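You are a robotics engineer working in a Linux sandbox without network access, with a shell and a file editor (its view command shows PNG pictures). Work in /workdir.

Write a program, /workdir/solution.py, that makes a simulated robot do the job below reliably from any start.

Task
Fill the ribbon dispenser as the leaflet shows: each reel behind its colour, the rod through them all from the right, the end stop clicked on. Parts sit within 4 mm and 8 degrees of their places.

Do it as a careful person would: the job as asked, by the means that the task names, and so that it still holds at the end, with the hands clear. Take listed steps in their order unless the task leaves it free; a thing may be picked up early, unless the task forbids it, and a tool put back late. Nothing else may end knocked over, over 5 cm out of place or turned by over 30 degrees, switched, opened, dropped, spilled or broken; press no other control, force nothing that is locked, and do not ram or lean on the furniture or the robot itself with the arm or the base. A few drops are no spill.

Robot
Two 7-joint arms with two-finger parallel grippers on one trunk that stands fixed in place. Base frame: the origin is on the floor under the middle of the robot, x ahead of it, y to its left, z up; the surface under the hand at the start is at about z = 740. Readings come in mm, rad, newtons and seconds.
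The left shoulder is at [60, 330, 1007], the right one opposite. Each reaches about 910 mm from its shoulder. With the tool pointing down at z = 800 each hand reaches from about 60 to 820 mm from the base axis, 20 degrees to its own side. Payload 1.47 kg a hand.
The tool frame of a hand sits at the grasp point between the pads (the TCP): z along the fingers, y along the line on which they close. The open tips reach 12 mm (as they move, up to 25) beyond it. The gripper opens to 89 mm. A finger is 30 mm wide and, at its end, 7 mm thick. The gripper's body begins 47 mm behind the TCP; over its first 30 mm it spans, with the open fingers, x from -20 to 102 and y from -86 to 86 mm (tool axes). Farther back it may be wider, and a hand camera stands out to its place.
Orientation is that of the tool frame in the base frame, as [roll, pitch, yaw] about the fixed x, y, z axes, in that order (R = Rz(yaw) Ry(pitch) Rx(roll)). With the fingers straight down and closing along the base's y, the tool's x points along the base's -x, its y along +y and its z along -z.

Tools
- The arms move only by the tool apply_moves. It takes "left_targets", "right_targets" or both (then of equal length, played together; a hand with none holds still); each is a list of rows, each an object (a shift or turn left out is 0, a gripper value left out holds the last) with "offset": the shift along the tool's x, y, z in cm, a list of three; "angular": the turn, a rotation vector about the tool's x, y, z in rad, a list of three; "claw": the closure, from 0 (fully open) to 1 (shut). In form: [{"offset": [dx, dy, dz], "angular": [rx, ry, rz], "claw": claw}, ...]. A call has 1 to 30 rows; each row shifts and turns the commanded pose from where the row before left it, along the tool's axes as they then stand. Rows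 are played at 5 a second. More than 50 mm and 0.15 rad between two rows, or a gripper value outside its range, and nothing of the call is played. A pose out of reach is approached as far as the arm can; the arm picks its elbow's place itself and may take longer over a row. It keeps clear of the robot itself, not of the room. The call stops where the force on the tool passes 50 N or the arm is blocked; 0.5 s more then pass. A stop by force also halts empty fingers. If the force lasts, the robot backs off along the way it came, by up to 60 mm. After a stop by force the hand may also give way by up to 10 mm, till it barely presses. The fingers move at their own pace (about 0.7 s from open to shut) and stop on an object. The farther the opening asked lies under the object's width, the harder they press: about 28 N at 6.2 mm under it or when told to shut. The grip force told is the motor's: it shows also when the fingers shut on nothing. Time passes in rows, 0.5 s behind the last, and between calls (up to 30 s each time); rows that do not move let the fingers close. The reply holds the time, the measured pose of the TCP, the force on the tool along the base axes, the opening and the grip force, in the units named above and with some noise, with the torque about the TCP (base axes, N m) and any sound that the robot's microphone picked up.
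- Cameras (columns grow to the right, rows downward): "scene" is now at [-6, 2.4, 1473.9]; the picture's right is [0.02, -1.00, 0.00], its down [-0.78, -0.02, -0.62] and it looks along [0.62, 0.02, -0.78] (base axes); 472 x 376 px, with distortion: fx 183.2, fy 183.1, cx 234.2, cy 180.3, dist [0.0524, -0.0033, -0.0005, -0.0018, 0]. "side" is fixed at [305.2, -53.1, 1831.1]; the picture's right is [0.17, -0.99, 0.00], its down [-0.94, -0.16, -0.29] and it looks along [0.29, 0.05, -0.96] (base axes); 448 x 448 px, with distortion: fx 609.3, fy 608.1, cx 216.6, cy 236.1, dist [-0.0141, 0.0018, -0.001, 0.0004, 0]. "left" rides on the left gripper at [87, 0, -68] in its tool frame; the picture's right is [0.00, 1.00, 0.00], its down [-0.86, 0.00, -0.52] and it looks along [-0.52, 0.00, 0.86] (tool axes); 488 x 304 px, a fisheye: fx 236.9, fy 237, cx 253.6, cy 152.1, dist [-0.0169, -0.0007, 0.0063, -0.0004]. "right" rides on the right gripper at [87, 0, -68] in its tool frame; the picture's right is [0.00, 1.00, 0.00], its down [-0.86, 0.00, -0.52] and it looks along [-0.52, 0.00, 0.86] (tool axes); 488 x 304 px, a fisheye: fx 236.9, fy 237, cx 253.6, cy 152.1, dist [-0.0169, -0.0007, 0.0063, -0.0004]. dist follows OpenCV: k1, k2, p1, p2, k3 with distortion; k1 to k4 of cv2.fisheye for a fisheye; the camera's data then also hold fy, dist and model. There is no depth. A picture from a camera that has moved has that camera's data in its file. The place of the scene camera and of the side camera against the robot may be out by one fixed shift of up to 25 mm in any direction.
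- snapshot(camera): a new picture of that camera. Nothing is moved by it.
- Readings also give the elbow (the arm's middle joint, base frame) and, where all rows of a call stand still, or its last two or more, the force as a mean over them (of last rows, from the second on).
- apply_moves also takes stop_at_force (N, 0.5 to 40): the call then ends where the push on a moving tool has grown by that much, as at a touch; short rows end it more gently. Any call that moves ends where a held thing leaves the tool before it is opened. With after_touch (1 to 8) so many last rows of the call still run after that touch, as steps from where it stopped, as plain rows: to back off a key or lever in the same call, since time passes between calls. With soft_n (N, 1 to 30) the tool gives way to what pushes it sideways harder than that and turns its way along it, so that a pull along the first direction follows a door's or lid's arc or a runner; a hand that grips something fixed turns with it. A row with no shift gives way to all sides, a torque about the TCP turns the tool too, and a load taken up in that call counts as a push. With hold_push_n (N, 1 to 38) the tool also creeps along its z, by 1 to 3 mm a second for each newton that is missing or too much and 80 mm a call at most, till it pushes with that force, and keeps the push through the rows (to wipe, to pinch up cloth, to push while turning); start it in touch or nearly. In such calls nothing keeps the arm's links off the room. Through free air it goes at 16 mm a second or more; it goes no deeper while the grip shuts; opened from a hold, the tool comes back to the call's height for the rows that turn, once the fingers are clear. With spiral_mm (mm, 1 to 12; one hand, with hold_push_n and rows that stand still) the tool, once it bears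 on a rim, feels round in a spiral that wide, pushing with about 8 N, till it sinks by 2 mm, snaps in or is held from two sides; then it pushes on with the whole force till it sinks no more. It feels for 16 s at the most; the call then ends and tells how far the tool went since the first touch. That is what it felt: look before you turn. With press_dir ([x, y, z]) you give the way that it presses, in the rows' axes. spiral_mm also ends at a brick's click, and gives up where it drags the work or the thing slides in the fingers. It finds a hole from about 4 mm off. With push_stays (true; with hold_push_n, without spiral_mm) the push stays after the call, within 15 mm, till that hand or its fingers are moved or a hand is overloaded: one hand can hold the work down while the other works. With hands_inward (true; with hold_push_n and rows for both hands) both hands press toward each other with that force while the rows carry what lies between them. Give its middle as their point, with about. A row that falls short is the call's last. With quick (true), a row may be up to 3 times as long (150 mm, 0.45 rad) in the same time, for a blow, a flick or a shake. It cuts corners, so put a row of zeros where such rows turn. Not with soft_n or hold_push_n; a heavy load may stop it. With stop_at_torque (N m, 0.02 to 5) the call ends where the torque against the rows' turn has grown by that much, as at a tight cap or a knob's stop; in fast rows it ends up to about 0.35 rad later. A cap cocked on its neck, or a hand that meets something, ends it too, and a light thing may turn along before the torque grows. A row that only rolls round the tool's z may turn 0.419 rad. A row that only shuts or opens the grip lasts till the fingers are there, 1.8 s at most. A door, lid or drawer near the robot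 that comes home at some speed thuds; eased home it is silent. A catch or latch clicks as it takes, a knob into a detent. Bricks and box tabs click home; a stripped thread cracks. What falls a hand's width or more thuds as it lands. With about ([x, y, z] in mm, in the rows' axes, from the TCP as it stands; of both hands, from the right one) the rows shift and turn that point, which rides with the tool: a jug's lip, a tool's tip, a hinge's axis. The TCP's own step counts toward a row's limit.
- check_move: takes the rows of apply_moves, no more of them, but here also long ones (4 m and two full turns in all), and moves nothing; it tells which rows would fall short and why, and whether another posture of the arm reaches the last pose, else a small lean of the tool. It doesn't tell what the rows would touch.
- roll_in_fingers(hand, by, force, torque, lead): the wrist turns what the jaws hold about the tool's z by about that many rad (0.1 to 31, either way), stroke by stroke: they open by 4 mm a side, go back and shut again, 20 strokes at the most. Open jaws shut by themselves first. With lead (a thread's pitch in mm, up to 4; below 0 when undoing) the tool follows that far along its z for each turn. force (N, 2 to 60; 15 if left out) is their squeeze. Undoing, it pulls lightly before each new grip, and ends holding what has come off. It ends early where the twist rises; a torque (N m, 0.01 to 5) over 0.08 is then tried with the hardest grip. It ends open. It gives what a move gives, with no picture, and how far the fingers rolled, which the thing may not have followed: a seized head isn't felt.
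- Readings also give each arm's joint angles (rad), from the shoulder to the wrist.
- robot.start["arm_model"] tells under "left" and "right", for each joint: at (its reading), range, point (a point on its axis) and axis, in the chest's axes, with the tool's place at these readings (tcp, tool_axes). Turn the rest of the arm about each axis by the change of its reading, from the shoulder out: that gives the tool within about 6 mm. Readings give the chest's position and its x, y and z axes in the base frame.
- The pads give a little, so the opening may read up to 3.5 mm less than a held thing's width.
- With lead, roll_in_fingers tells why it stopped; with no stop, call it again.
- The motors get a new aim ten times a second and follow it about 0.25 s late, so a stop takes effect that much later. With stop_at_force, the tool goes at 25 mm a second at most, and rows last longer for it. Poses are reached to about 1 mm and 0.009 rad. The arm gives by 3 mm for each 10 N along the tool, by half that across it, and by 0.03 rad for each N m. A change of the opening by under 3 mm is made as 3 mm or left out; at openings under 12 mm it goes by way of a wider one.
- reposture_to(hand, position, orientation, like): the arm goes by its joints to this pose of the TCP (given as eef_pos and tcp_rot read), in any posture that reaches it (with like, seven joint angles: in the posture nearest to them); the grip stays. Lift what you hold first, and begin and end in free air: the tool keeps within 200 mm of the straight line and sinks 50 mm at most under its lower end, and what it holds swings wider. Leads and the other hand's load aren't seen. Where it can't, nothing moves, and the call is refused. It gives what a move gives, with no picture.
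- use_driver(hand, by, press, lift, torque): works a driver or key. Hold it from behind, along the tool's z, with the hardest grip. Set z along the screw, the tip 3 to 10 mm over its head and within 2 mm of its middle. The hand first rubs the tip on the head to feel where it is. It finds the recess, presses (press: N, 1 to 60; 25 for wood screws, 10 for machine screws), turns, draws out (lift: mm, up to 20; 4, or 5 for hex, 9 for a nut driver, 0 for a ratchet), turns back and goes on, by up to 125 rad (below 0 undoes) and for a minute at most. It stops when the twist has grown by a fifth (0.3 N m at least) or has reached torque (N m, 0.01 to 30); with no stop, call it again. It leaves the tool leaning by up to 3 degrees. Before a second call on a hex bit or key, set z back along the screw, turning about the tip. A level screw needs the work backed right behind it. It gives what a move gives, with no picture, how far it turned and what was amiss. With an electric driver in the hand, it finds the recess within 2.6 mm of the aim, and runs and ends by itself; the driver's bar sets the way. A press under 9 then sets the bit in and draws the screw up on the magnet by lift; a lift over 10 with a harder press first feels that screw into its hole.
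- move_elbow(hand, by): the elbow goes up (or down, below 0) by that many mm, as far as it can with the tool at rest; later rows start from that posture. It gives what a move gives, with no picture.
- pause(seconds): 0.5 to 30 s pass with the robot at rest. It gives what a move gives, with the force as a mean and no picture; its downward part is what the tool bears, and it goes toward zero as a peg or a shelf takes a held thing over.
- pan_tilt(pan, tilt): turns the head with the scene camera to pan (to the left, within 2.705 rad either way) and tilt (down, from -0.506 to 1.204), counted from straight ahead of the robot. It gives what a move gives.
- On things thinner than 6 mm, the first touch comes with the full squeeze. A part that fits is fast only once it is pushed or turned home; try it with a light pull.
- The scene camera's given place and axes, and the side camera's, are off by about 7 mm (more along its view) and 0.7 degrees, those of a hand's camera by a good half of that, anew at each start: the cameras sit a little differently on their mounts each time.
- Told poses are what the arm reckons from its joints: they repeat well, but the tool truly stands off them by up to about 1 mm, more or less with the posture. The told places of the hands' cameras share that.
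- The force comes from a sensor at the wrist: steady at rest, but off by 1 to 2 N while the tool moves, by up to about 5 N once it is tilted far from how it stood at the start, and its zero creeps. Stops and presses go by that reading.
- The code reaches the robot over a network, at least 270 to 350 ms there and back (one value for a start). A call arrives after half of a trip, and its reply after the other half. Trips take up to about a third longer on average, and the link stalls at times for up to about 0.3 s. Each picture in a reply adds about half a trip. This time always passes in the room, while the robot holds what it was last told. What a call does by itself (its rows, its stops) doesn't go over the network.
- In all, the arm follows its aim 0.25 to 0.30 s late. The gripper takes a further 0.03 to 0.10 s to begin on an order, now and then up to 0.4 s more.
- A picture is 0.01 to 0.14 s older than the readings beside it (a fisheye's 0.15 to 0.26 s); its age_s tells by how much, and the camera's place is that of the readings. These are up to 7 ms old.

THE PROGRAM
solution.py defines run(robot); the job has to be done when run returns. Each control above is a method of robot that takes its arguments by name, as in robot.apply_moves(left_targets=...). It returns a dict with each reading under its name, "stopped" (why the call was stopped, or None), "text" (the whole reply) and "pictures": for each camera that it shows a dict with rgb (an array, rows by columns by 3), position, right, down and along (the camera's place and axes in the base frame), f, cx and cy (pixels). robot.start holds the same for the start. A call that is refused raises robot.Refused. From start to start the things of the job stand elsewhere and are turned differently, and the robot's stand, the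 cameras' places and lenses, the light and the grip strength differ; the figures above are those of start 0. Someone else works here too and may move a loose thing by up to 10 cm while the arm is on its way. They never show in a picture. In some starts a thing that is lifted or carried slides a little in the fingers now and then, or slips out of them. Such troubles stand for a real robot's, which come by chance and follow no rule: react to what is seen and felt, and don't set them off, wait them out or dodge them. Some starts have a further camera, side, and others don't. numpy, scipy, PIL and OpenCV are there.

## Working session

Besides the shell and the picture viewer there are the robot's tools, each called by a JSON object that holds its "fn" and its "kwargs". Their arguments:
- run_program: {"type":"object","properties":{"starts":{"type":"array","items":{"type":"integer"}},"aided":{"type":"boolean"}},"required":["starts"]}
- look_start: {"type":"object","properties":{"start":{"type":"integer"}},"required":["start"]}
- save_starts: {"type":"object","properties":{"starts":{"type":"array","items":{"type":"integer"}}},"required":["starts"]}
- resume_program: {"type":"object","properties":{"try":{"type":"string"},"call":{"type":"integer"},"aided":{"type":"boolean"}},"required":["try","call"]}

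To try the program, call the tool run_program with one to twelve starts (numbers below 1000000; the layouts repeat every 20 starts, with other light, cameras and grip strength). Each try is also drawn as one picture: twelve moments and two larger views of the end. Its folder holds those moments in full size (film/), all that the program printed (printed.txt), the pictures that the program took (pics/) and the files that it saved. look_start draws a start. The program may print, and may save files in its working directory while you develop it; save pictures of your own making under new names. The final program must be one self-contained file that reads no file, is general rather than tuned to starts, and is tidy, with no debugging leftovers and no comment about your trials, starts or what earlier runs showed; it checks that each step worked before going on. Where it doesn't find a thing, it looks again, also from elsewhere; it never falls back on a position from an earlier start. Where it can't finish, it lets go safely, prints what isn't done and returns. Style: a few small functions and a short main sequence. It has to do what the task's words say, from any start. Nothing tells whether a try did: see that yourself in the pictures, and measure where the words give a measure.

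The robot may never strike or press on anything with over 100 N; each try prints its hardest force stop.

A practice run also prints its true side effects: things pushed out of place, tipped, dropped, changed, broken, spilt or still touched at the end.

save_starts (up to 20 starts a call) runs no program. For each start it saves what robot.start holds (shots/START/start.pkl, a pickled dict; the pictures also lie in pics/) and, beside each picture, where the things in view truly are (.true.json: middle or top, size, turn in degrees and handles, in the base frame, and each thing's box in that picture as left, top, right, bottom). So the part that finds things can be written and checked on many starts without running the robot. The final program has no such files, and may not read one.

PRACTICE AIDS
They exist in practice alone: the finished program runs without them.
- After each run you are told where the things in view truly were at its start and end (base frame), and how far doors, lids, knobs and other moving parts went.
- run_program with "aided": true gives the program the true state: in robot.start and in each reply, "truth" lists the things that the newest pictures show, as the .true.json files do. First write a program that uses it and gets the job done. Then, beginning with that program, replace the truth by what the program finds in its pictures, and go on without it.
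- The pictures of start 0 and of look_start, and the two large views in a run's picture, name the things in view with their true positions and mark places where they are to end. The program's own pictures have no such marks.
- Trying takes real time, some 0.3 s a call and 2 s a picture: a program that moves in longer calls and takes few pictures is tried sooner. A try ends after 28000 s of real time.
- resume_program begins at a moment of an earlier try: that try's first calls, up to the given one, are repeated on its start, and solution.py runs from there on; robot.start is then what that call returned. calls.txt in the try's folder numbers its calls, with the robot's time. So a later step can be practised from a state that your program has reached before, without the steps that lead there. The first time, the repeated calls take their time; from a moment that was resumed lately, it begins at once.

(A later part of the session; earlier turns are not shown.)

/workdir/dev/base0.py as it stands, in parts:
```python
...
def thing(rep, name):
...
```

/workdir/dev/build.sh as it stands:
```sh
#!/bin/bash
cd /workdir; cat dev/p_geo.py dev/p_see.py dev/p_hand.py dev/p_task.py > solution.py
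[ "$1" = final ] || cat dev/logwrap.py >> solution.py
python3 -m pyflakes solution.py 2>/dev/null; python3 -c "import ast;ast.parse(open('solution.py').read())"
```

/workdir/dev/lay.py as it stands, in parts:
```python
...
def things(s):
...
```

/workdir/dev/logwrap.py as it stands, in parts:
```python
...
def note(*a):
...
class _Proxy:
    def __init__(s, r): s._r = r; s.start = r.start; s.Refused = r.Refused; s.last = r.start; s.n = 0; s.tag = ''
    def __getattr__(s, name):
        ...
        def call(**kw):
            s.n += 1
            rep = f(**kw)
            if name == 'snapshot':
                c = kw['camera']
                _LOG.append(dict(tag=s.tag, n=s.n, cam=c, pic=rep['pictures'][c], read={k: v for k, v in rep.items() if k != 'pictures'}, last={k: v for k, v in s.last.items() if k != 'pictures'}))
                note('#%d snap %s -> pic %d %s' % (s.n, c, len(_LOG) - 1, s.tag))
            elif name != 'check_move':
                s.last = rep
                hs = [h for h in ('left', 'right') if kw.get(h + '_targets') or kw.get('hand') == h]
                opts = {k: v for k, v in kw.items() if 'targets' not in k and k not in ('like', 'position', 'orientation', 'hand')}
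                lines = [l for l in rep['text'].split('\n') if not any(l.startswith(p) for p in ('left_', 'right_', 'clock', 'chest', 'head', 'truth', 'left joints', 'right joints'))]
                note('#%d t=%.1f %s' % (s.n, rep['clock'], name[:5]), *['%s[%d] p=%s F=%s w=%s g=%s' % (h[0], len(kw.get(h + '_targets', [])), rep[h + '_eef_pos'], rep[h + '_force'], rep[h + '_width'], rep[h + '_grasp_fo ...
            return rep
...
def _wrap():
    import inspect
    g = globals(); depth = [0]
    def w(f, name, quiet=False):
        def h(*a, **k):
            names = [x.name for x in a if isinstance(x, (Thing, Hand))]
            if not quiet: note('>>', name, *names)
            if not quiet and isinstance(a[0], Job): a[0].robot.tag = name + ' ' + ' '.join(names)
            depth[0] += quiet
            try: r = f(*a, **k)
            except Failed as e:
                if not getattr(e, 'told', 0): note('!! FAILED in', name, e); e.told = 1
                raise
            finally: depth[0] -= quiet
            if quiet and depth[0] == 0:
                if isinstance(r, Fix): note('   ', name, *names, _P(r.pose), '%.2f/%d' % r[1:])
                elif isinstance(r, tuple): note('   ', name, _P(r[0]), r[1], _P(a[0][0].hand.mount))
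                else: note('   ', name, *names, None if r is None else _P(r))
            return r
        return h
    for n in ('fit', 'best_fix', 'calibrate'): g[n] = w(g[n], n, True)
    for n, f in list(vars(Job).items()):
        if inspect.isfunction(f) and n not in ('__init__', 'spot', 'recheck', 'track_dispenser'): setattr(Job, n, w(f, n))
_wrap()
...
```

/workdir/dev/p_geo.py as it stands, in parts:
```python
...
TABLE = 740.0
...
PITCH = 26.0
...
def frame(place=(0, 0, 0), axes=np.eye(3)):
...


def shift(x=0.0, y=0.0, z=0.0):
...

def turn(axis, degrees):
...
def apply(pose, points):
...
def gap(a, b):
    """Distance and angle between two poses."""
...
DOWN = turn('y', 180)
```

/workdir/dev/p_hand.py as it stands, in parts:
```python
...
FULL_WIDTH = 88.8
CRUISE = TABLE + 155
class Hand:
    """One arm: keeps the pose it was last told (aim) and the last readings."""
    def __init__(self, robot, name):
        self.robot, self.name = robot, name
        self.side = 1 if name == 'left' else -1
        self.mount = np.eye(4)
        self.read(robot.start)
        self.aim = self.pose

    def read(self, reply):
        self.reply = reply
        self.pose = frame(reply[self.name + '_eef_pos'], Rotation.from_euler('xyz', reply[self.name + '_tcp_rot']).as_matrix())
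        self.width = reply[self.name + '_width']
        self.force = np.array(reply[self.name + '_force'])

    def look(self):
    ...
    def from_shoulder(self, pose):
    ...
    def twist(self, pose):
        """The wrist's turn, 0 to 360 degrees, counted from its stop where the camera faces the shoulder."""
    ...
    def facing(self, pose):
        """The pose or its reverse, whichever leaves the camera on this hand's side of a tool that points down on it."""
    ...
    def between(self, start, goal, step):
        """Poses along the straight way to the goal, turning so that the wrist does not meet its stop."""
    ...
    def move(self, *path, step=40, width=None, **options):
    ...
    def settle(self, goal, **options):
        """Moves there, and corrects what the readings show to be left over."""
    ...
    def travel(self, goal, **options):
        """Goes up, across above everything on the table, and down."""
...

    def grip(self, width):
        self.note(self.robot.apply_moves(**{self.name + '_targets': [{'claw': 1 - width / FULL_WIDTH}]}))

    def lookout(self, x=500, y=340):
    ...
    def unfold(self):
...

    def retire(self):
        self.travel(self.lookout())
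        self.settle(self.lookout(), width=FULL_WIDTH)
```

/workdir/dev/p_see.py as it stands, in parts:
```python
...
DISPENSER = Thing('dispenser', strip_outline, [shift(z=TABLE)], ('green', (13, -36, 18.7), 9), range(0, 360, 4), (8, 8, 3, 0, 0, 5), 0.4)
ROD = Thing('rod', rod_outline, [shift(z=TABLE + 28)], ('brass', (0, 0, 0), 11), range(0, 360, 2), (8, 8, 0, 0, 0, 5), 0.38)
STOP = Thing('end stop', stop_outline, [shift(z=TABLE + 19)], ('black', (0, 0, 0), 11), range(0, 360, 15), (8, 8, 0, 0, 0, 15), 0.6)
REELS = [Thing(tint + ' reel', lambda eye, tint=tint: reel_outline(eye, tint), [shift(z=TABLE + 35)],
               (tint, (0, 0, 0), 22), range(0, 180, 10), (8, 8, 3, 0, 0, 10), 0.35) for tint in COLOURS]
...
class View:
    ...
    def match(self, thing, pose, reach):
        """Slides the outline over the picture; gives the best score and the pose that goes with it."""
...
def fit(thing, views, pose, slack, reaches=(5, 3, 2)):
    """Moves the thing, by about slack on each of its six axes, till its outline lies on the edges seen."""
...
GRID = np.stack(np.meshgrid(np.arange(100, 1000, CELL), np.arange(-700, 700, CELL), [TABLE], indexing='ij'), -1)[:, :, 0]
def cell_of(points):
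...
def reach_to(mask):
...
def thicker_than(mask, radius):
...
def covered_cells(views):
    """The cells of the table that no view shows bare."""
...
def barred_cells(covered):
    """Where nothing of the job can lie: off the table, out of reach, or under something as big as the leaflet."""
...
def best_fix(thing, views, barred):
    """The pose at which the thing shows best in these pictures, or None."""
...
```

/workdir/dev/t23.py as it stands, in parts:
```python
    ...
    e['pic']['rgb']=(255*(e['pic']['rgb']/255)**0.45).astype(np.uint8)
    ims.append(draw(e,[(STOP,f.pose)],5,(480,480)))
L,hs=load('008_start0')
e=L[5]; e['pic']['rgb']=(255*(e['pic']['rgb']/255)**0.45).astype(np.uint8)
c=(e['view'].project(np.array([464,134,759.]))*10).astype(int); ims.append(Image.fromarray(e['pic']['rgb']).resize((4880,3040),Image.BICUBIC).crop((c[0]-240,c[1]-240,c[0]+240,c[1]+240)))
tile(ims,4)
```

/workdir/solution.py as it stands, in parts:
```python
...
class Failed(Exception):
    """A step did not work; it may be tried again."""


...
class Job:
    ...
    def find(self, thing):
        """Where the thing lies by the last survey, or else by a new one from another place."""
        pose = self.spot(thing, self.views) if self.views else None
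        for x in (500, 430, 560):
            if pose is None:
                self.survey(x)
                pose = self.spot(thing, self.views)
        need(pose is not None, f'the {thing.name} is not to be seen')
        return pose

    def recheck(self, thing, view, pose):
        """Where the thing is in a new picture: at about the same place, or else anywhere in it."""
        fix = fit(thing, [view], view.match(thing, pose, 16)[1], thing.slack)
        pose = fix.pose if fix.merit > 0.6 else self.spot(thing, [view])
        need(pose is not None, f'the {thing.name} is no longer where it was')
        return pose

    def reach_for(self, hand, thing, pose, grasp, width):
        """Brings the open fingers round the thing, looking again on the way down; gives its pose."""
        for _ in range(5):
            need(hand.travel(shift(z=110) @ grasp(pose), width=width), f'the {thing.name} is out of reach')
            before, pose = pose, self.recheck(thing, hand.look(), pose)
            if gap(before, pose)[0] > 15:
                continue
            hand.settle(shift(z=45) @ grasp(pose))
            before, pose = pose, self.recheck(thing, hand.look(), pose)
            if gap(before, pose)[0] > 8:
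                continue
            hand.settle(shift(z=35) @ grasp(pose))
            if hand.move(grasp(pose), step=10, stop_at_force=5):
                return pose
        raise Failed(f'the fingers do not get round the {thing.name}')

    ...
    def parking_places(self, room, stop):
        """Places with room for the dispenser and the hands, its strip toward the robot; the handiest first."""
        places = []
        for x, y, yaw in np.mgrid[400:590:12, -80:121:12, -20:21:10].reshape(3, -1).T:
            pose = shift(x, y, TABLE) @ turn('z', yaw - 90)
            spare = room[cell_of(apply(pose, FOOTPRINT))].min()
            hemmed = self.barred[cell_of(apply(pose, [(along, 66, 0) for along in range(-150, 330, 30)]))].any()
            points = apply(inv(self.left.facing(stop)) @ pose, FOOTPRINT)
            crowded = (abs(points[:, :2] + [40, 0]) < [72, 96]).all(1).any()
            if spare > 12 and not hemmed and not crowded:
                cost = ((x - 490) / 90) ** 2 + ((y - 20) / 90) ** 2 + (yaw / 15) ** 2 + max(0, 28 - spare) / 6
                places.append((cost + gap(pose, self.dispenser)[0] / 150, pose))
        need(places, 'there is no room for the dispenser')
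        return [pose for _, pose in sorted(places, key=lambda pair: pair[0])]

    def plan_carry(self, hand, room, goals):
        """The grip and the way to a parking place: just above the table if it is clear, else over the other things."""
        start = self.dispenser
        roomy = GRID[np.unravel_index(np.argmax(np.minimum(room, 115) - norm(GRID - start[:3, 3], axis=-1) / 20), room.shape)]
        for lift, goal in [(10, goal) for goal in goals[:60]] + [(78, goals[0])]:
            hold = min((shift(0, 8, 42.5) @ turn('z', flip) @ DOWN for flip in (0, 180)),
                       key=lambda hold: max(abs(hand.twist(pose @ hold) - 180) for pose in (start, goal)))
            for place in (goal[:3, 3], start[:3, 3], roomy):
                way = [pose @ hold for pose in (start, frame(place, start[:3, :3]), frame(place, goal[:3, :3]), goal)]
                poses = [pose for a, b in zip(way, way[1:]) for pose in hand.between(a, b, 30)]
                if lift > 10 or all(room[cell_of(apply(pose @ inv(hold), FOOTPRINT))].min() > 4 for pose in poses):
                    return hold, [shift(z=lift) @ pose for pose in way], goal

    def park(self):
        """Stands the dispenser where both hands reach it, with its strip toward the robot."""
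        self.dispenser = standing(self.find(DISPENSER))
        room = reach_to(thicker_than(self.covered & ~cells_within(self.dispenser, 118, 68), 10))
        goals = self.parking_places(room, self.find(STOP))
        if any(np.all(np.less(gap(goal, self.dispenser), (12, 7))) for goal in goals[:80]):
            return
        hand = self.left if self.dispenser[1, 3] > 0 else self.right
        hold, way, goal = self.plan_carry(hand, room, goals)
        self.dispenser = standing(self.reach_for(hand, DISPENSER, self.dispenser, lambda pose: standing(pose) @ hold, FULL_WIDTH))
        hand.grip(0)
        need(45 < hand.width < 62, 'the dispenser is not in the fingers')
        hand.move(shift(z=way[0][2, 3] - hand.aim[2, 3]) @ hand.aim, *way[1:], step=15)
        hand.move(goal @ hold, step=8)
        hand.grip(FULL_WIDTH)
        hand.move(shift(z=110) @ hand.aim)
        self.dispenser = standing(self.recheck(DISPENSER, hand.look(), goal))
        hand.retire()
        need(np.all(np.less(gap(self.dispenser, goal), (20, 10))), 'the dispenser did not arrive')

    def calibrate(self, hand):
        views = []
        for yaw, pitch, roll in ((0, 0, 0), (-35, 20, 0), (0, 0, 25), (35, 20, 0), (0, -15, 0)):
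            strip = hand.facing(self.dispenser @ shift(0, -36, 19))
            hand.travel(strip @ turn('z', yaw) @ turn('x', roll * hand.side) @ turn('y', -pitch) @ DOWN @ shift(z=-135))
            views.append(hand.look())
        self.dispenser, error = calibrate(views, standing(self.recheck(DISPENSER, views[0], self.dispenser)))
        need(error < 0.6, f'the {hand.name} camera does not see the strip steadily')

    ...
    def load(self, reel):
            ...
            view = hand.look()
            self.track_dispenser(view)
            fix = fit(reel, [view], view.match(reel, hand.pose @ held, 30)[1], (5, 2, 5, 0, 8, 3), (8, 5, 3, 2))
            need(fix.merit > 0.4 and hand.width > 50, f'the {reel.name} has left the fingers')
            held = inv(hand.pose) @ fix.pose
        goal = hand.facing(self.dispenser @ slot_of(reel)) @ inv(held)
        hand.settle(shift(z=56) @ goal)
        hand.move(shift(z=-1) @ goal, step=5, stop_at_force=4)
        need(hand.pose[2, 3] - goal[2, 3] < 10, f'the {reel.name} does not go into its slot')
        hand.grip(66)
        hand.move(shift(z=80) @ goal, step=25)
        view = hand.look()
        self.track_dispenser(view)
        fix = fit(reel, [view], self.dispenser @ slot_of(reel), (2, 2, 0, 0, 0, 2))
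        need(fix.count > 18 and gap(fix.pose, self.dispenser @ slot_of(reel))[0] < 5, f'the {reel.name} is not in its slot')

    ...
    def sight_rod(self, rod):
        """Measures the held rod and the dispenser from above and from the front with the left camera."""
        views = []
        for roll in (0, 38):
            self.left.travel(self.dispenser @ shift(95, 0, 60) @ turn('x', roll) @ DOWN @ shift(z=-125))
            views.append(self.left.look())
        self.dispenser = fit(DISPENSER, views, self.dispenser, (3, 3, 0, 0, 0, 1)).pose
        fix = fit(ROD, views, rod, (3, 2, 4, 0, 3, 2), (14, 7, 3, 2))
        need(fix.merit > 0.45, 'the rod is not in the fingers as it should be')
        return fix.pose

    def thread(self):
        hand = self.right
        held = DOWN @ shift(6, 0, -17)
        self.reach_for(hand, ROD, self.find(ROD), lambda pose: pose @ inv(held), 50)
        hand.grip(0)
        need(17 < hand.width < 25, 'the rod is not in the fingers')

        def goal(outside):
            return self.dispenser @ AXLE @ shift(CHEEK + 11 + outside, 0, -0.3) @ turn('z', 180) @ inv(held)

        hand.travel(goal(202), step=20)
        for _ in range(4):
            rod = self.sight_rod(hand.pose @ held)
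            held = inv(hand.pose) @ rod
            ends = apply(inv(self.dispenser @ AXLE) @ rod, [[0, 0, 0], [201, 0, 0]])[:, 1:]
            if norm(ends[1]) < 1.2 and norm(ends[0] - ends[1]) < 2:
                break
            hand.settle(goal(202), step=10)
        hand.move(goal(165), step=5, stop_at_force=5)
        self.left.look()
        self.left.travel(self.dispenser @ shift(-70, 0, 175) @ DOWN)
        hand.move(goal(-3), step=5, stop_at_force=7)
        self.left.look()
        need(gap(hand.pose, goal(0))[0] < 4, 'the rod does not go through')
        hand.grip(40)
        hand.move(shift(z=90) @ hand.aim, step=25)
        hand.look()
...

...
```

View /workdir/v/a.png

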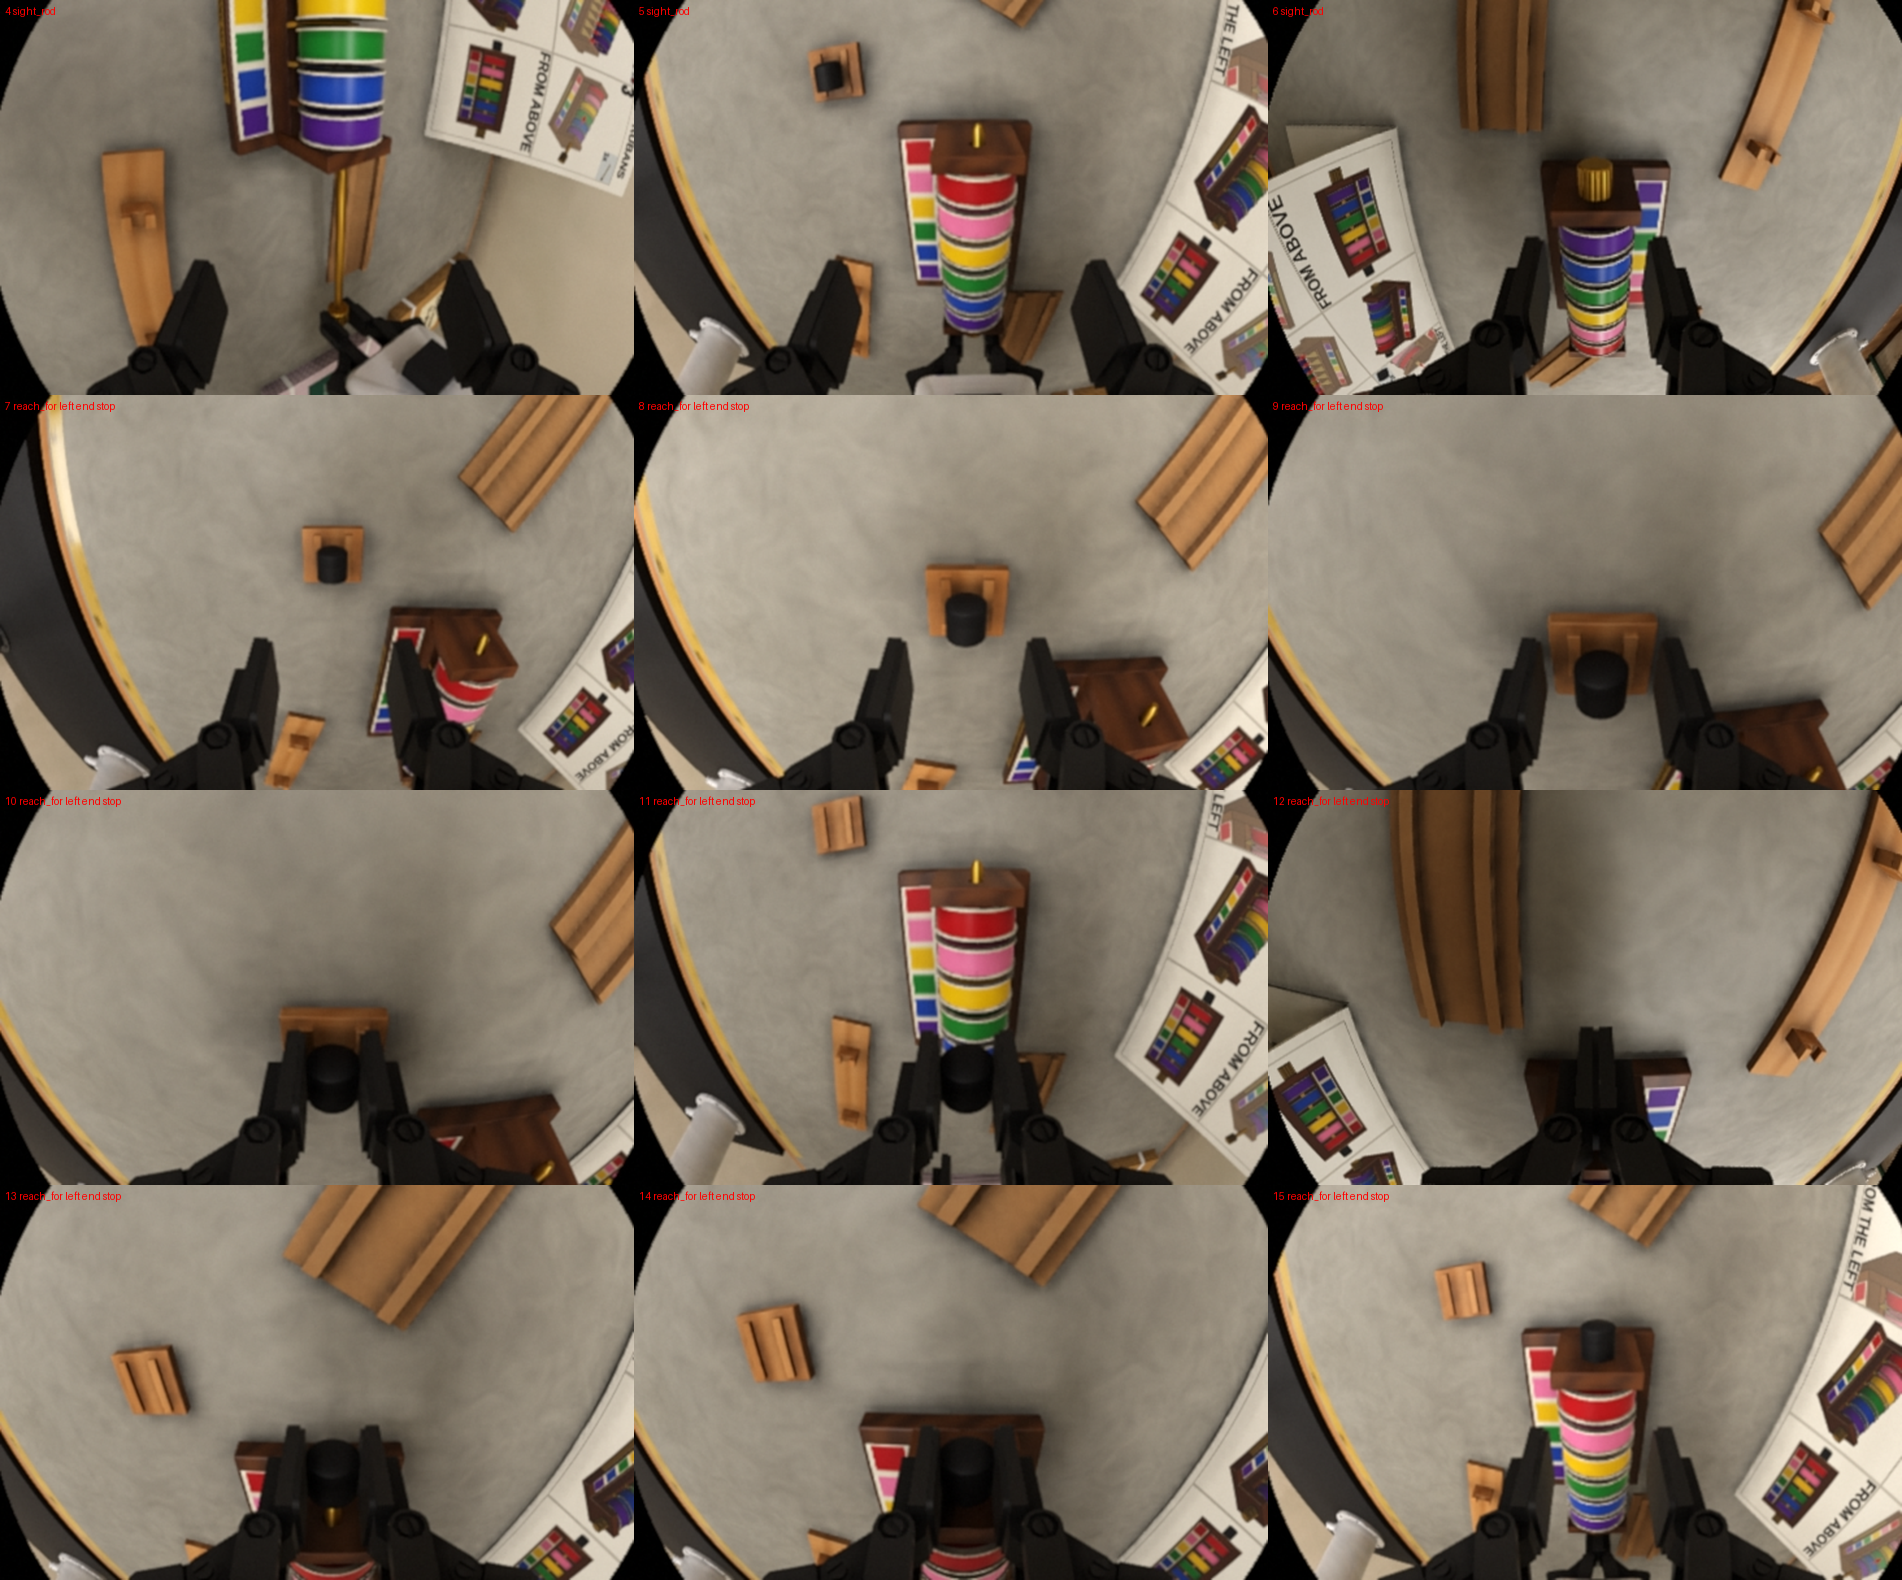

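```bash
cd /workdir/dev; sed -i "s/799|0 0/799 | 0 0/; s/5,(480,480)/4,(360,360)/; s/c\[0\]-240,c\[1\]-240,c\[0\]+240,c\[1\]+240/c[0]-180,c[1]-180,c[0]+180,c[1]+180/" t23.py; python3 t23.py | tail -1
```

```text
15 (-12.1 -0.9 -109.7 | 0.1 0.5 -0.2) (575.0 111.4 798.9 | -0.0 0.3 -90.0) (np.float64(1.0), np.int64(56))
```

View /workdir/v/a.png

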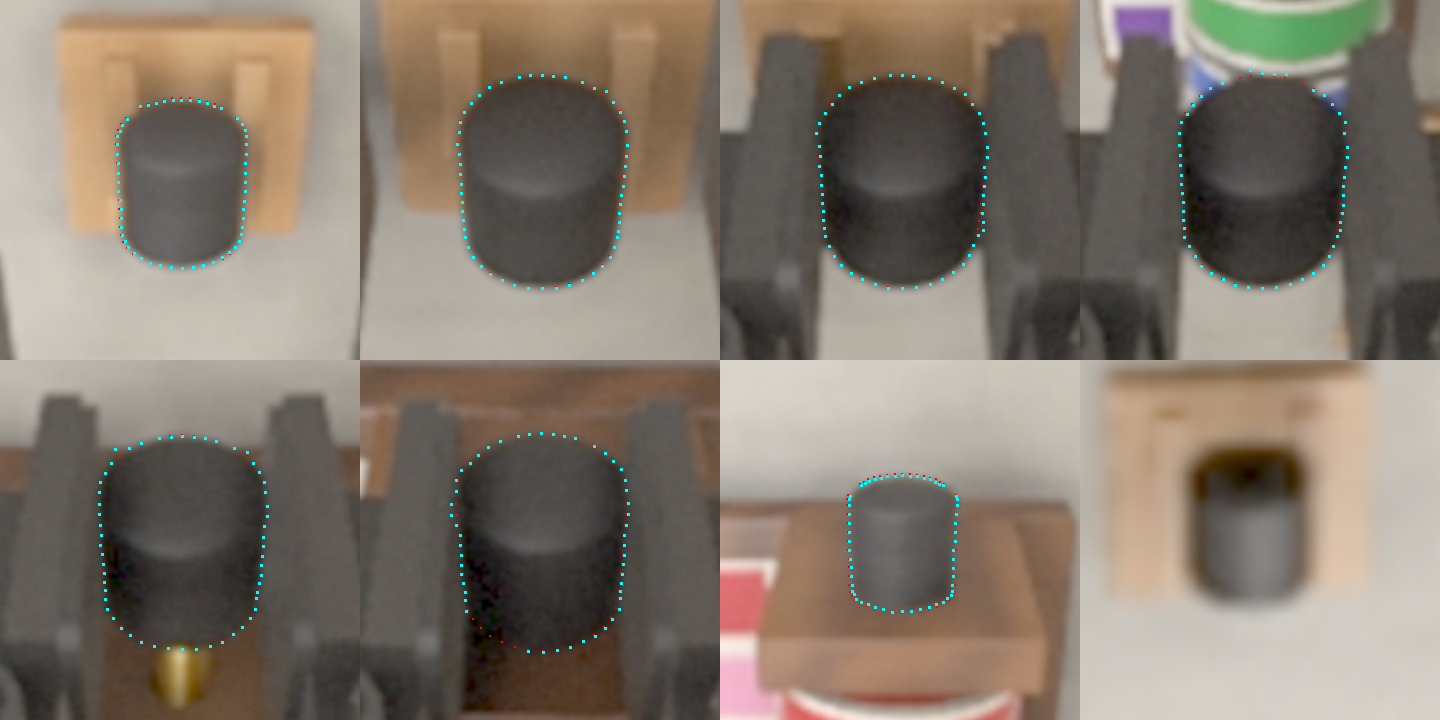

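```bash
cd /workdir/dev; python3 - <<'E'
import pickle
L=pickle.load(open('../runs/009_start0/log.pkl','rb')); print([k for k in L[14]['last']]); print(L[14]['last']['truth'][0])
E
python3 - <<'E'
s=open('p_hand.py').read()
s=s.replace('''        self.mount = np.eye(4)
''','''        self.mount = np.eye(4)
        self.source = None
''')
s=s.replace('''        self.reply = reply
''','')
s=s.replace('''    def retire(self):
        self.travel(self.lookout())
        self.settle(self.lookout(), width=FULL_WIDTH)
''','''    def retire(self):
        if gap(self.aim, self.lookout())[0] > 5:
            self.travel(self.lookout())
        if self.width < FULL_WIDTH - 5:
            self.grip(FULL_WIDTH)
''')
s=s.replace('''    def grip(self, width):''','''    def rise(self, by):
        return self.move(shift(z=by) @ self.aim, step=25)

    def feel(self, goal, force, step=5):
        """Moves there slowly and stops at a touch; gives the way that is left."""
        self.move(goal, step=step, stop_at_force=force)
        return gap(self.pose, goal)[0]

    def let_go(self, clearance=18):
        self.grip(min(self.width + clearance, FULL_WIDTH))
        self.source = None

    def put_back(self):
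        """Sets down what the fingers still hold, where they took it."""
        if self.source is not None and self.width > 8:
            self.travel(shift(z=30) @ self.source, step=25)
            self.feel(self.source, 3)
            self.let_go()
        self.source = None

    def grip(self, width):''')
open('p_hand.py','w').write(s)
E
cat > p_task.py <<'E'


# ---------------------------------------------------------------- the job

AXLE = shift(0, 8, 60)
CHEEK = 88.5
ROD_HOME = AXLE @ shift(CHEEK + 11) @ turn('z', 180)
STOP_HOME = AXLE @ shift(-CHEEK - 11.5, 0, -0.5)
FOOTPRINT = np.mgrid[-88:89:16, -52:53:13, :1].reshape(3, -1).T


class Failed(Exception):
    """A step did not work; it may be tried again."""


def need(condition, what):
    if not condition:
        raise Failed(what)


def cells_within(pose, half_x, half_y):
    return (abs(apply(inv(pose), GRID)[..., :2]) < [half_x, half_y]).all(-1)


def slot_of(reel):
    return shift((REELS.index(reel) - 2.5) * PITCH, 8, 58)


def standing(pose):
    return shift(z=TABLE - pose[2, 3]) @ pose


def close_to(a, b, distance, angle):
    return np.less(gap(a, b), (distance, angle)).all()


class Job:
    def __init__(self, robot):
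        self.robot = robot
        self.left, self.right = self.hands = Hand(robot, 'left'), Hand(robot, 'right')
        self.views, self.covered, self.barred, self.dispenser = [], None, None, None

    def attempt(self, step, *arguments):
        """Runs a step; if it fails, frees the hands, forgets what was seen, and runs it again."""
        for _ in range(5):
            try:
                step(*arguments)
                return True
            except (Failed, self.robot.Refused) as trouble:
                print(f'Trouble: {trouble}.')
                self.clear_hands()
                self.views = []
        return False

    def clear_hands(self):
        for hand in sorted(self.hands, key=lambda hand: hand.source is not None):
            hand.put_back()
            hand.retire()

    # -- finding and taking things

    def survey(self, x):
        self.clear_hands()
        self.views = []
        for hand in self.hands:
            for y in (340, 180, 20):
                hand.travel(hand.lookout(x, y))
                self.views.append(hand.look())
            hand.retire()
        self.covered = covered_cells(self.views)
        self.barred = barred_cells(self.covered)
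        pose = self.spot(DISPENSER, self.views)
        self.dispenser = self.dispenser if pose is None else standing(pose)

    def spot(self, thing, views):
        trough = thing is STOP and cells_within(self.dispenser, 95, 56)
        return best_fix(thing, views, self.barred | trough)

    def find(self, thing):
        """Where the thing lies by the last survey, or else by a new one from another place."""
        pose = self.spot(thing, self.views) if self.views else None
        for x in (500, 430, 560):
            if pose is None:
                self.survey(x)
                pose = self.spot(thing, self.views)
        need(pose is not None, f'the {thing.name} is not to be seen')
        return pose

    def recheck(self, thing, view, pose):
        """Where the thing is in a new picture: at about the same place, or else anywhere in it."""
        fix = fit(thing, [view], view.match(thing, pose, 16)[1], thing.slack)
        pose = fix.pose if fix.merit > 0.5 else self.spot(thing, [view])
        need(pose is not None, f'the {thing.name} is no longer where it was')
        return pose

    def track_dispenser(self, view):
        """Follows small shifts of the dispenser; tells whether it was seen."""
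        fix = fit(DISPENSER, [view], self.dispenser, (3, 3, 0, 0, 0, 1))
        if fix.count > 16:
            self.dispenser = fix.pose
        return fix.count > 16

    def inspect(self, hand):
        """Looks at the whole dispenser from above."""
        hand.travel(hand.facing(self.dispenser @ shift(-30 * hand.side, 0, 190)) @ DOWN, step=30)
        view = hand.look()
        self.dispenser = standing(self.recheck(DISPENSER, view, self.dispenser))
        self.track_dispenser(view)
        return view

    def shows(self, view, thing, home):
        """Whether the picture shows the thing at its place in the dispenser."""
        fix = fit(thing, [view], self.dispenser @ home, (2, 2, 0, 0, 0, 2))
        return fix.count > 16 and close_to(fix.pose, self.dispenser @ home, 4, 8)

    def reach_for(self, hand, thing, grasp, width):
        """Brings the open fingers round the thing, looking again and again on the way; gives its pose."""
        pose = self.find(thing)
        for _ in range(4):
            for height, leeway in ((110, 15), (40, 6), (0, 4)):
                goal = shift(z=height) @ grasp(pose)
                if height > 100:
                    need(hand.travel(goal, width=width), f'the {thing.name} is out of reach')
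                else:
                    hand.settle(shift(z=36) @ grasp(pose))
                arrived = height > 0 or hand.feel(goal, 5, step=8) < 3
                before, pose = pose, self.recheck(thing, hand.look(), pose)
                if not arrived or gap(before, pose)[0] > leeway:
                    break
            else:
                return pose
        raise Failed(f'the fingers do not get round the {thing.name}')

    def take(self, hand, thing, grasp, size):
        """Picks the thing up; gives its pose in the hand."""
        pose = self.reach_for(hand, thing, grasp, size + 22)
        hand.grip(0)
        held, hand.source = inv(hand.pose) @ pose, hand.aim
        need(abs(hand.width - size) < 4, f'the {thing.name} is not in the fingers')
        hand.rise(CRUISE - hand.aim[2, 3])
        self.check_grip(hand, thing, size)
        return held

    def check_grip(self, hand, thing, size):
        need(abs(hand.width - size) < 4, f'the {thing.name} has slipped from the fingers')

    def line_up(self, hand, thing, size, held, place):
        """Brings the held thing to a place by the dispenser, and looks till neither has shifted; gives its pose in the hand."""
        hand.travel(shift(z=25) @ self.dispenser @ place @ inv(held), step=30)
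        for looks in range(5):
            self.check_grip(hand, thing, size)
            view = hand.look()
            fix = fit(thing, [view], view.match(thing, hand.pose @ held, 30)[1], (5, 2, 5, 0, 8, 3), (8, 5, 3, 2))
            need(fix.merit > 0.5, f'the {thing.name} sits askew in the fingers')
            held = inv(hand.pose) @ fix.pose
            if not self.track_dispenser(view):
                self.inspect(hand)
                hand.travel(shift(z=25) @ self.dispenser @ place @ inv(held), step=30)
            elif close_to(fix.pose, self.dispenser @ place, 1.3, 2):
                break
            else:
                hand.settle(self.dispenser @ place @ inv(held), step=15)
        return held

    # -- the dispenser

    def parking_places(self, room, stop):
        """Places with room for the dispenser and the hands, its strip toward the robot; the handiest first."""
        places = []
        for x, y, yaw in np.mgrid[400:590:12, -80:121:12, -20:21:10].reshape(3, -1).T:
            pose = shift(x, y, TABLE) @ turn('z', yaw - 90)
            spare = room[cell_of(apply(pose, FOOTPRINT))].min()
            hemmed = self.barred[cell_of(apply(pose, [(along, 66, 0) for along in range(-150, 330, 30)]))].any()
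            points = apply(inv(self.left.facing(stop)) @ pose, FOOTPRINT)
            crowded = (abs(points[:, :2] + [40, 0]) < [72, 96]).all(1).any()
            if spare > 12 and not hemmed and not crowded:
                cost = ((x - 490) / 90) ** 2 + ((y - 20) / 90) ** 2 + (yaw / 15) ** 2 + max(0, 28 - spare) / 6
                places.append((cost + gap(pose, self.dispenser)[0] / 150, pose))
        need(places, 'there is no room for the dispenser')
        return [pose for _, pose in sorted(places, key=lambda pair: pair[0])]

    def plan_carry(self, hand, room, goals):
        """The grip and the way to a parking place: just above the table if it is clear, else over the other things."""
        start = self.dispenser
        roomy = GRID[np.unravel_index(np.argmax(np.minimum(room, 115) - norm(GRID - start[:3, 3], axis=-1) / 20), room.shape)]
        for lift, goal in [(10, goal) for goal in goals[:60]] + [(78, goals[0])]:
            hold = min((shift(0, 8, 42.5) @ turn('z', flip) @ DOWN for flip in (0, 180)),
                       key=lambda hold: max(abs(hand.twist(pose @ hold) - 180) for pose in (start, goal)))
            for place in (goal[:3, 3], start[:3, 3], roomy):
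                way = [pose @ hold for pose in (start, frame(place, start[:3, :3]), frame(place, goal[:3, :3]), goal)]
                poses = [pose for a, b in zip(way, way[1:]) for pose in hand.between(a, b, 30)]
                if lift > 10 or all(room[cell_of(apply(pose @ inv(hold), FOOTPRINT))].min() > 4 for pose in poses):
                    return hold, [shift(z=lift) @ pose for pose in way[1:]], goal

    def park(self):
        """Stands the dispenser where both hands reach it, with its strip toward the robot."""
        self.dispenser = standing(self.find(DISPENSER))
        room = reach_to(thicker_than(self.covered & ~cells_within(self.dispenser, 118, 68), 10))
        goals = self.parking_places(room, self.find(STOP))
        if any(close_to(goal, self.dispenser, 12, 7) for goal in goals[:80]):
            return
        hand = self.left if self.dispenser[1, 3] > 0 else self.right
        hold, way, goal = self.plan_carry(hand, room, goals)
        pose = standing(self.reach_for(hand, DISPENSER, lambda pose: standing(pose) @ hold, FULL_WIDTH))
        need(close_to(pose, self.dispenser, 15, 5), 'the dispenser has been moved')
        hand.grip(0)
        if 45 < hand.width < 62 and hand.move(shift(z=way[0][2, 3] - hand.aim[2, 3]) @ hand.aim, *way, step=15):
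            self.dispenser = goal
        if hand.width > 45:
            hand.move(shift(z=TABLE + 42.5 - hand.aim[2, 3]) @ hand.aim, step=8)
        hand.grip(FULL_WIDTH)
        hand.rise(110)
        self.dispenser = standing(self.recheck(DISPENSER, hand.look(), self.dispenser))
        hand.retire()
        need(close_to(self.dispenser, goal, 20, 10), 'the dispenser did not arrive')

    def calibrate(self, hand):
        self.clear_hands()
        self.inspect(hand)
        views = []
        for yaw, pitch, roll in ((0, 0, 0), (-35, 20, 0), (0, 0, 25), (35, 20, 0), (0, -15, 0)):
            strip = hand.facing(self.dispenser @ shift(0, -36, 19))
            hand.travel(strip @ turn('z', yaw) @ turn('x', roll * hand.side) @ turn('y', -pitch) @ DOWN @ shift(z=-135))
            views.append(hand.look())
        pose, error = calibrate(views, self.dispenser)
        need(error < 0.7, f'the {hand.name} camera does not see the strip steadily')
        self.dispenser = pose

    # -- the reels

    def load(self, hand, reel):
        """Stands a reel in the slot behind its colour."""
        inward = {0: 5, 5: 5, 3: 0}.get(REELS.index(reel), 3)

        def grasp(pose):
            lean = np.clip((norm(hand.from_shoulder(pose)) - 620) / 6, 0, 15)
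            return hand.facing(pose) @ turn('x', lean * hand.side) @ shift(inward, 0, 14) @ DOWN

        held = self.take(hand, reel, grasp, 56)
        held = held @ turn('z', 0 if (DOWN @ held)[0, 0] > 0 else 180)
        held = held @ turn('x', -Rotation.from_matrix((DOWN @ held)[:3, :3]).as_euler('xyz', degrees=True)[0])
        slot = slot_of(reel) @ turn('z', 90 - 90 * hand.side)
        for _ in range(3):
            held = self.line_up(hand, reel, 56, held, shift(z=58) @ slot)
            short = hand.feel(shift(z=-1) @ self.dispenser @ slot @ inv(held), 4)
            if short < 10:
                break
        need(short < 10, f'the {reel.name} does not go into its slot')
        hand.let_go(11)
        hand.rise(80)
        view = hand.look()
        need(self.track_dispenser(view) and self.shows(view, reel, slot), f'the {reel.name} is not in its slot')

    # -- the rod

    def sight_rod(self, held):
        """Measures the held rod and the dispenser from above and from the front with the left camera."""
        self.check_grip(self.right, ROD, 22)
        views = []
        for roll in (0, 38):
            self.left.travel(self.dispenser @ shift(95, 0, 60) @ turn('x', roll) @ DOWN @ shift(z=-125))
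            views.append(self.left.look())
        self.dispenser = standing(self.recheck(DISPENSER, views[0], self.dispenser))
        self.dispenser = fit(DISPENSER, views, self.dispenser, (3, 3, 0, 0, 0, 1)).pose
        guesses = [self.right.pose @ held @ turn('y', droop) for droop in (0, 4, -4, 8, 12)]
        fix = max((fit(ROD, views, guess, (3, 2, 4, 0, 3, 2), (14, 7, 3, 2)) for guess in guesses), key=lambda fix: fix.count)
        need(fix.merit > 0.45, 'the rod sits askew in the fingers')
        return inv(self.right.pose) @ fix.pose

    def thread(self):
        """Pushes the rod through both cheeks and all reels from the right."""
        hand = self.right
        held = self.take(hand, ROD, lambda pose: pose @ shift(-6, 0, 17) @ DOWN, 22)

        def goal(outside):
            return self.dispenser @ ROD_HOME @ shift(-outside) @ inv(held)

        hand.travel(shift(z=35) @ goal(205), step=20)
        hand.feel(goal(202), 3, step=8)
        for _ in range(10):
            held = self.sight_rod(held)
            ends = apply(inv(self.dispenser @ AXLE) @ hand.pose @ held, [[0, 0, 0], [201, 0, 0]])[:, 1:]
            if norm(ends[1]) < 1.4 and norm(ends[0] - ends[1]) < 2.2 and hand.feel(goal(165), 4.5) < 3:
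                self.left.travel(self.dispenser @ shift(-70, 0, 175) @ DOWN)
                hand.feel(goal(-2), 4.5)
                if self.track_dispenser(self.left.look()) and gap(hand.pose, goal(0))[0] < 5:
                    break
            hand.move(shift(*(goal(202) - hand.aim)[:3, 3]) @ hand.aim, step=10)
            hand.settle(goal(202), step=10)
        else:
            raise Failed('the rod does not go through')
        hand.let_go()
        hand.rise(90)
        view = hand.look()
        need(self.track_dispenser(view) and self.shows(view, ROD, ROD_HOME), 'the rod is not home')

    # -- the end stop

    def squeeze(self, limit):
        """Both hands press toward each other, harder step by step, and ease off; tells whether something snapped."""
        def press(distance, count):
            rows = [{'offset': [-distance / 10, 0, 0]}] * count + [{'offset': [0, 0, 0]}] * 3
            reply = self.robot.apply_moves(left_targets=rows, right_targets=rows)
            for hand in self.hands:
                hand.read(reply)
            return reply

        free, steps, snapped = self.left.force, 0, False
        while not snapped and steps < 22 and norm(self.left.force - free) < limit:
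            snapped = 'snap' in press(2.2, 1)['text']
            steps += 1
        return 'snap' in press(-2.2, steps)['text'] or snapped

    def back_up(self, hand, home):
        """Sets the shut fingers against the outer end of the knob or the stop."""
        goal = self.dispenser @ home @ shift(-20, 0, 16) @ DOWN
        hand.settle(goal @ shift(14), width=0)
        hand.feel(goal, 2.5, step=2)

    def cap(self):
        """Slides the end stop on the rod's tip and presses it home against the other hand."""
        hand = self.left
        self.clear_hands()
        held = self.take(hand, STOP, lambda pose: hand.facing(pose) @ shift(-8, 0, 18.5) @ DOWN, 22)
        held = held @ turn('z', 0 if (DOWN @ held)[0, 0] > 0 else 180)
        self.inspect(hand)
        self.right.travel(self.dispenser @ ROD_HOME @ shift(-40, 0, 50) @ DOWN, width=0)
        self.back_up(self.right, ROD_HOME)
        for _ in range(3):
            held = self.line_up(hand, STOP, 22, held, STOP_HOME @ shift(-22))
            short = hand.feel(self.dispenser @ STOP_HOME @ inv(held), 3, step=3)
            if short < 5:
                break
            hand.move(hand.aim @ shift(12), step=5)
        need(short < 5, 'the end stop does not go on the rod')
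        snapped = self.squeeze(LIM)
        hand.let_go(14)
        if not snapped:
            hand.move(hand.aim @ shift(28), step=8)
            self.back_up(hand, STOP_HOME)
            snapped = self.squeeze(42)
        for each in self.hands:
            each.move(each.aim @ shift(8), step=5)
            each.rise(80)
        self.right.retire()
        view = self.inspect(hand)
        need(snapped and self.shows(view, STOP, STOP_HOME), 'the end stop has not clicked on')

LIM = 15

def run(robot):
    job = Job(robot)
    steps = [('turn the dispenser to the robot', job.park)]
    for hand, reels in ((job.left, REELS[:3]), (job.right, REELS[:2:-1])):
        hand.unfold()
        steps.append((f'calibrate the {hand.name} camera', job.calibrate, hand))
        steps += [(f'load the {reel.name}', job.load, hand, reel) for reel in reels]
    steps += [('clear', job.clear_hands), ('thread the rod', job.thread), ('click the end stop on', job.cap)]
    while steps and job.attempt(*steps[0][1:]):
        steps.pop(0)
    job.clear_hands()
    print('Not done: ' + ', '.join(step[0] for step in steps) + '.' if steps else 'The dispenser is filled.')
E
python3 - <<'E'
s=open('/workdir/dev/logwrap.py').read()
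s=s.replace('''            if name == 'snapshot':
''','''            for t in rep.get('truth', []):
                if any(w in t['name'] for w in ('satin', 'dispenser', 'stop')):
                    o = s.seen.get(t['name']); c = np.array(t['centre'])
                    if o is None or norm(o - c) > 4: note('   ~', t['name'], t['centre'], t['yaw']); s.seen[t['name']] = c
            if name == 'snapshot':
''').replace("s.tag = ''","s.tag = ''; s.seen = {}")
s=s.replace("'track_dispenser')","'track_dispenser', 'check_grip', 'shows', 'attempt', 'clear_hands')")
s=s.replace("if not quiet and isinstance(a[0], Job): a[0].robot.tag","if not quiet and isinstance(a[0], Job): a[0].robot.tag")
open('/workdir/dev/logwrap.py','w').write(s)
E
./build.sh; sed -i 's/^LIM = 15/LIM = 3/' p_task.py; grep -n "^#2[2-5] " ../runs/009_start0/trace.txt | cut -c1-60; sed -n '200,205p' ../runs/009_start0/calls.txt; ./res.sh 009_start0 24 'job.attempt(job.cap); job.clear_hands()'; sed -i 's/^LIM = 3/LIM = 15/' p_task.py
```

```text
['stopped', 'text', 'clock', 'left_eef_pos', 'left_tcp_rot', 'left_force', 'left_mean force', 'left_torque', 'left_width', 'left_grasp_force', 'left_joint angles', 'left_elbow', 'right_eef_pos', 'right_tcp_rot', 'right_force', 'right_mean force', 'right_torque', 'right_width', 'right_grasp_force', 'right_joint angles', 'right_elbow', "left joints allow a turn about the tool's z of", "right joints allow a turn about the tool's z of", 'chest position', 'chest axes', 'head pan, tilt', 'truth']
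{'name': 'ribbon dispenser', 'centre': [569.0, 2.0, 780.0], 'size': [177.0, 105.0, 80.0], 'yaw': -90.0, 'tilt': 0, 'foot_top_z': [740.0, 820.0]}
31:#22 snap right -> pic 6 sight_rod 
32:#23 t=368.6 apply l[10] p=[499.8, 340.1, 990.2] F=[0.0, -
33:#24 t=370.1 apply l[3] p=[499.9, 339.9, 990.1] F=[0.0, -0
38:#25 t=372.9 apply l[9] p=[463.7, 138.8, 886.9] F=[0.4, -0
200 363.1 s apply_moves
201 365.2 s apply_moves
202 365.5 s snapshot
203 368.6 s apply_moves
204 370.1 s apply_moves
205 372.9 s apply_moves
```

```bash
cd /workdir/dev; sed -i 's/^LIM = 15/LIM = 3/' p_task.py; ./res.sh 008_start0 200 'job.attempt(job.cap); job.clear_hands()'; sed -i 's/^LIM = 3/LIM = 15/' p_task.py
```

```text
(no output)
```

{"fn": "resume_program", "kwargs": {"try": "009_start0", "call": 204, "aided": true}}

```text
start 0: the program ran to its end; ended at 660 s after 167 calls; force stops 0; side effects: none; picture: runs/010_start0/film.png
truly, at the start (base frame, mm): ribbon dispenser middle [623.0, 28.0, 780.0], turned -15.0 degrees; pink satin reel middle [655.0, 303.0, 775.0], turned 58.0 degrees; yellow satin reel middle [626.0, 256.0, 775.0], turned 58.0 degrees; red satin reel middle [597.0, 209.0, 775.0], turned 58.0 degrees; purple satin reel middle [651.0, -145.0, 775.0], turned 86.0 degrees; green satin reel middle [647.0, -200.0, 775.0], turned 86.0 degrees; blue satin reel middle [643.0, -255.0, 775.0], turned 86.0 degrees; dispenser rod middle [418.0, -178.0, 768.0], turned -14.0 degrees; end stop middle [464.0, 134.0, 759.0], turned -178.0 degrees; notions box middle [330.0, -622.0, 800.0], turned 180.0 degrees; tissue paper pack middle [595.0, -560.0, 752.0], turned -93.0 degrees; cap rest middle [465.0, 134.0, 746.0], turned -87.0 degrees; reel holder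 middle [626.0, 256.0, 746.0], turned -122.0 degrees
truly, at the end (base frame, mm): ribbon dispenser middle [569.0, 6.0, 780.0], turned -89.0 degrees; pink satin reel middle [576.0, 45.0, 798.0], turned 1.0 degrees; yellow satin reel middle [576.0, 19.0, 798.0], turned 1.0 degrees; red satin reel middle [576.0, 70.0, 798.0], turned 1.0 degrees; purple satin reel middle [577.0, -59.0, 798.0], turned -179.0 degrees; green satin reel middle [577.0, -7.0, 798.0], turned 1.0 degrees; blue satin reel middle [577.0, -33.0, 798.0], turned -179.0 degrees; dispenser rod middle [577.0, -192.0, 748.0], turned 10.0 degrees; end stop middle [503.0, 147.0, 751.0], turned -167.0 degrees; reel holder middle [628.0, 255.0, 746.0], turned -122.0 degrees; rod rest middle [419.0, -172.0, 755.0], turned -104.0 degrees; reel holder middle [648.0, -200.0, 746.0], turned -95.0 degrees; cap rest middle [464.0, 134.0, 746.0], turned -87.0 degrees; tissue paper pack middle [595.0, -560.0, 752.0], turned -93.0 degrees; notions box middle [330.0, -622.0, 800.0], turned 180.0 degrees; paper bag pack middle [595.0, 660.0, 755.0], turned -88.0 degrees
Trouble: the end stop has not clicked on.
Trouble: the end stop is no longer where it was.
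Trouble: the end stop is no longer where it was.
Trouble: the end stop is no longer where it was.
Trouble: the end stop is no longer where it was.
```

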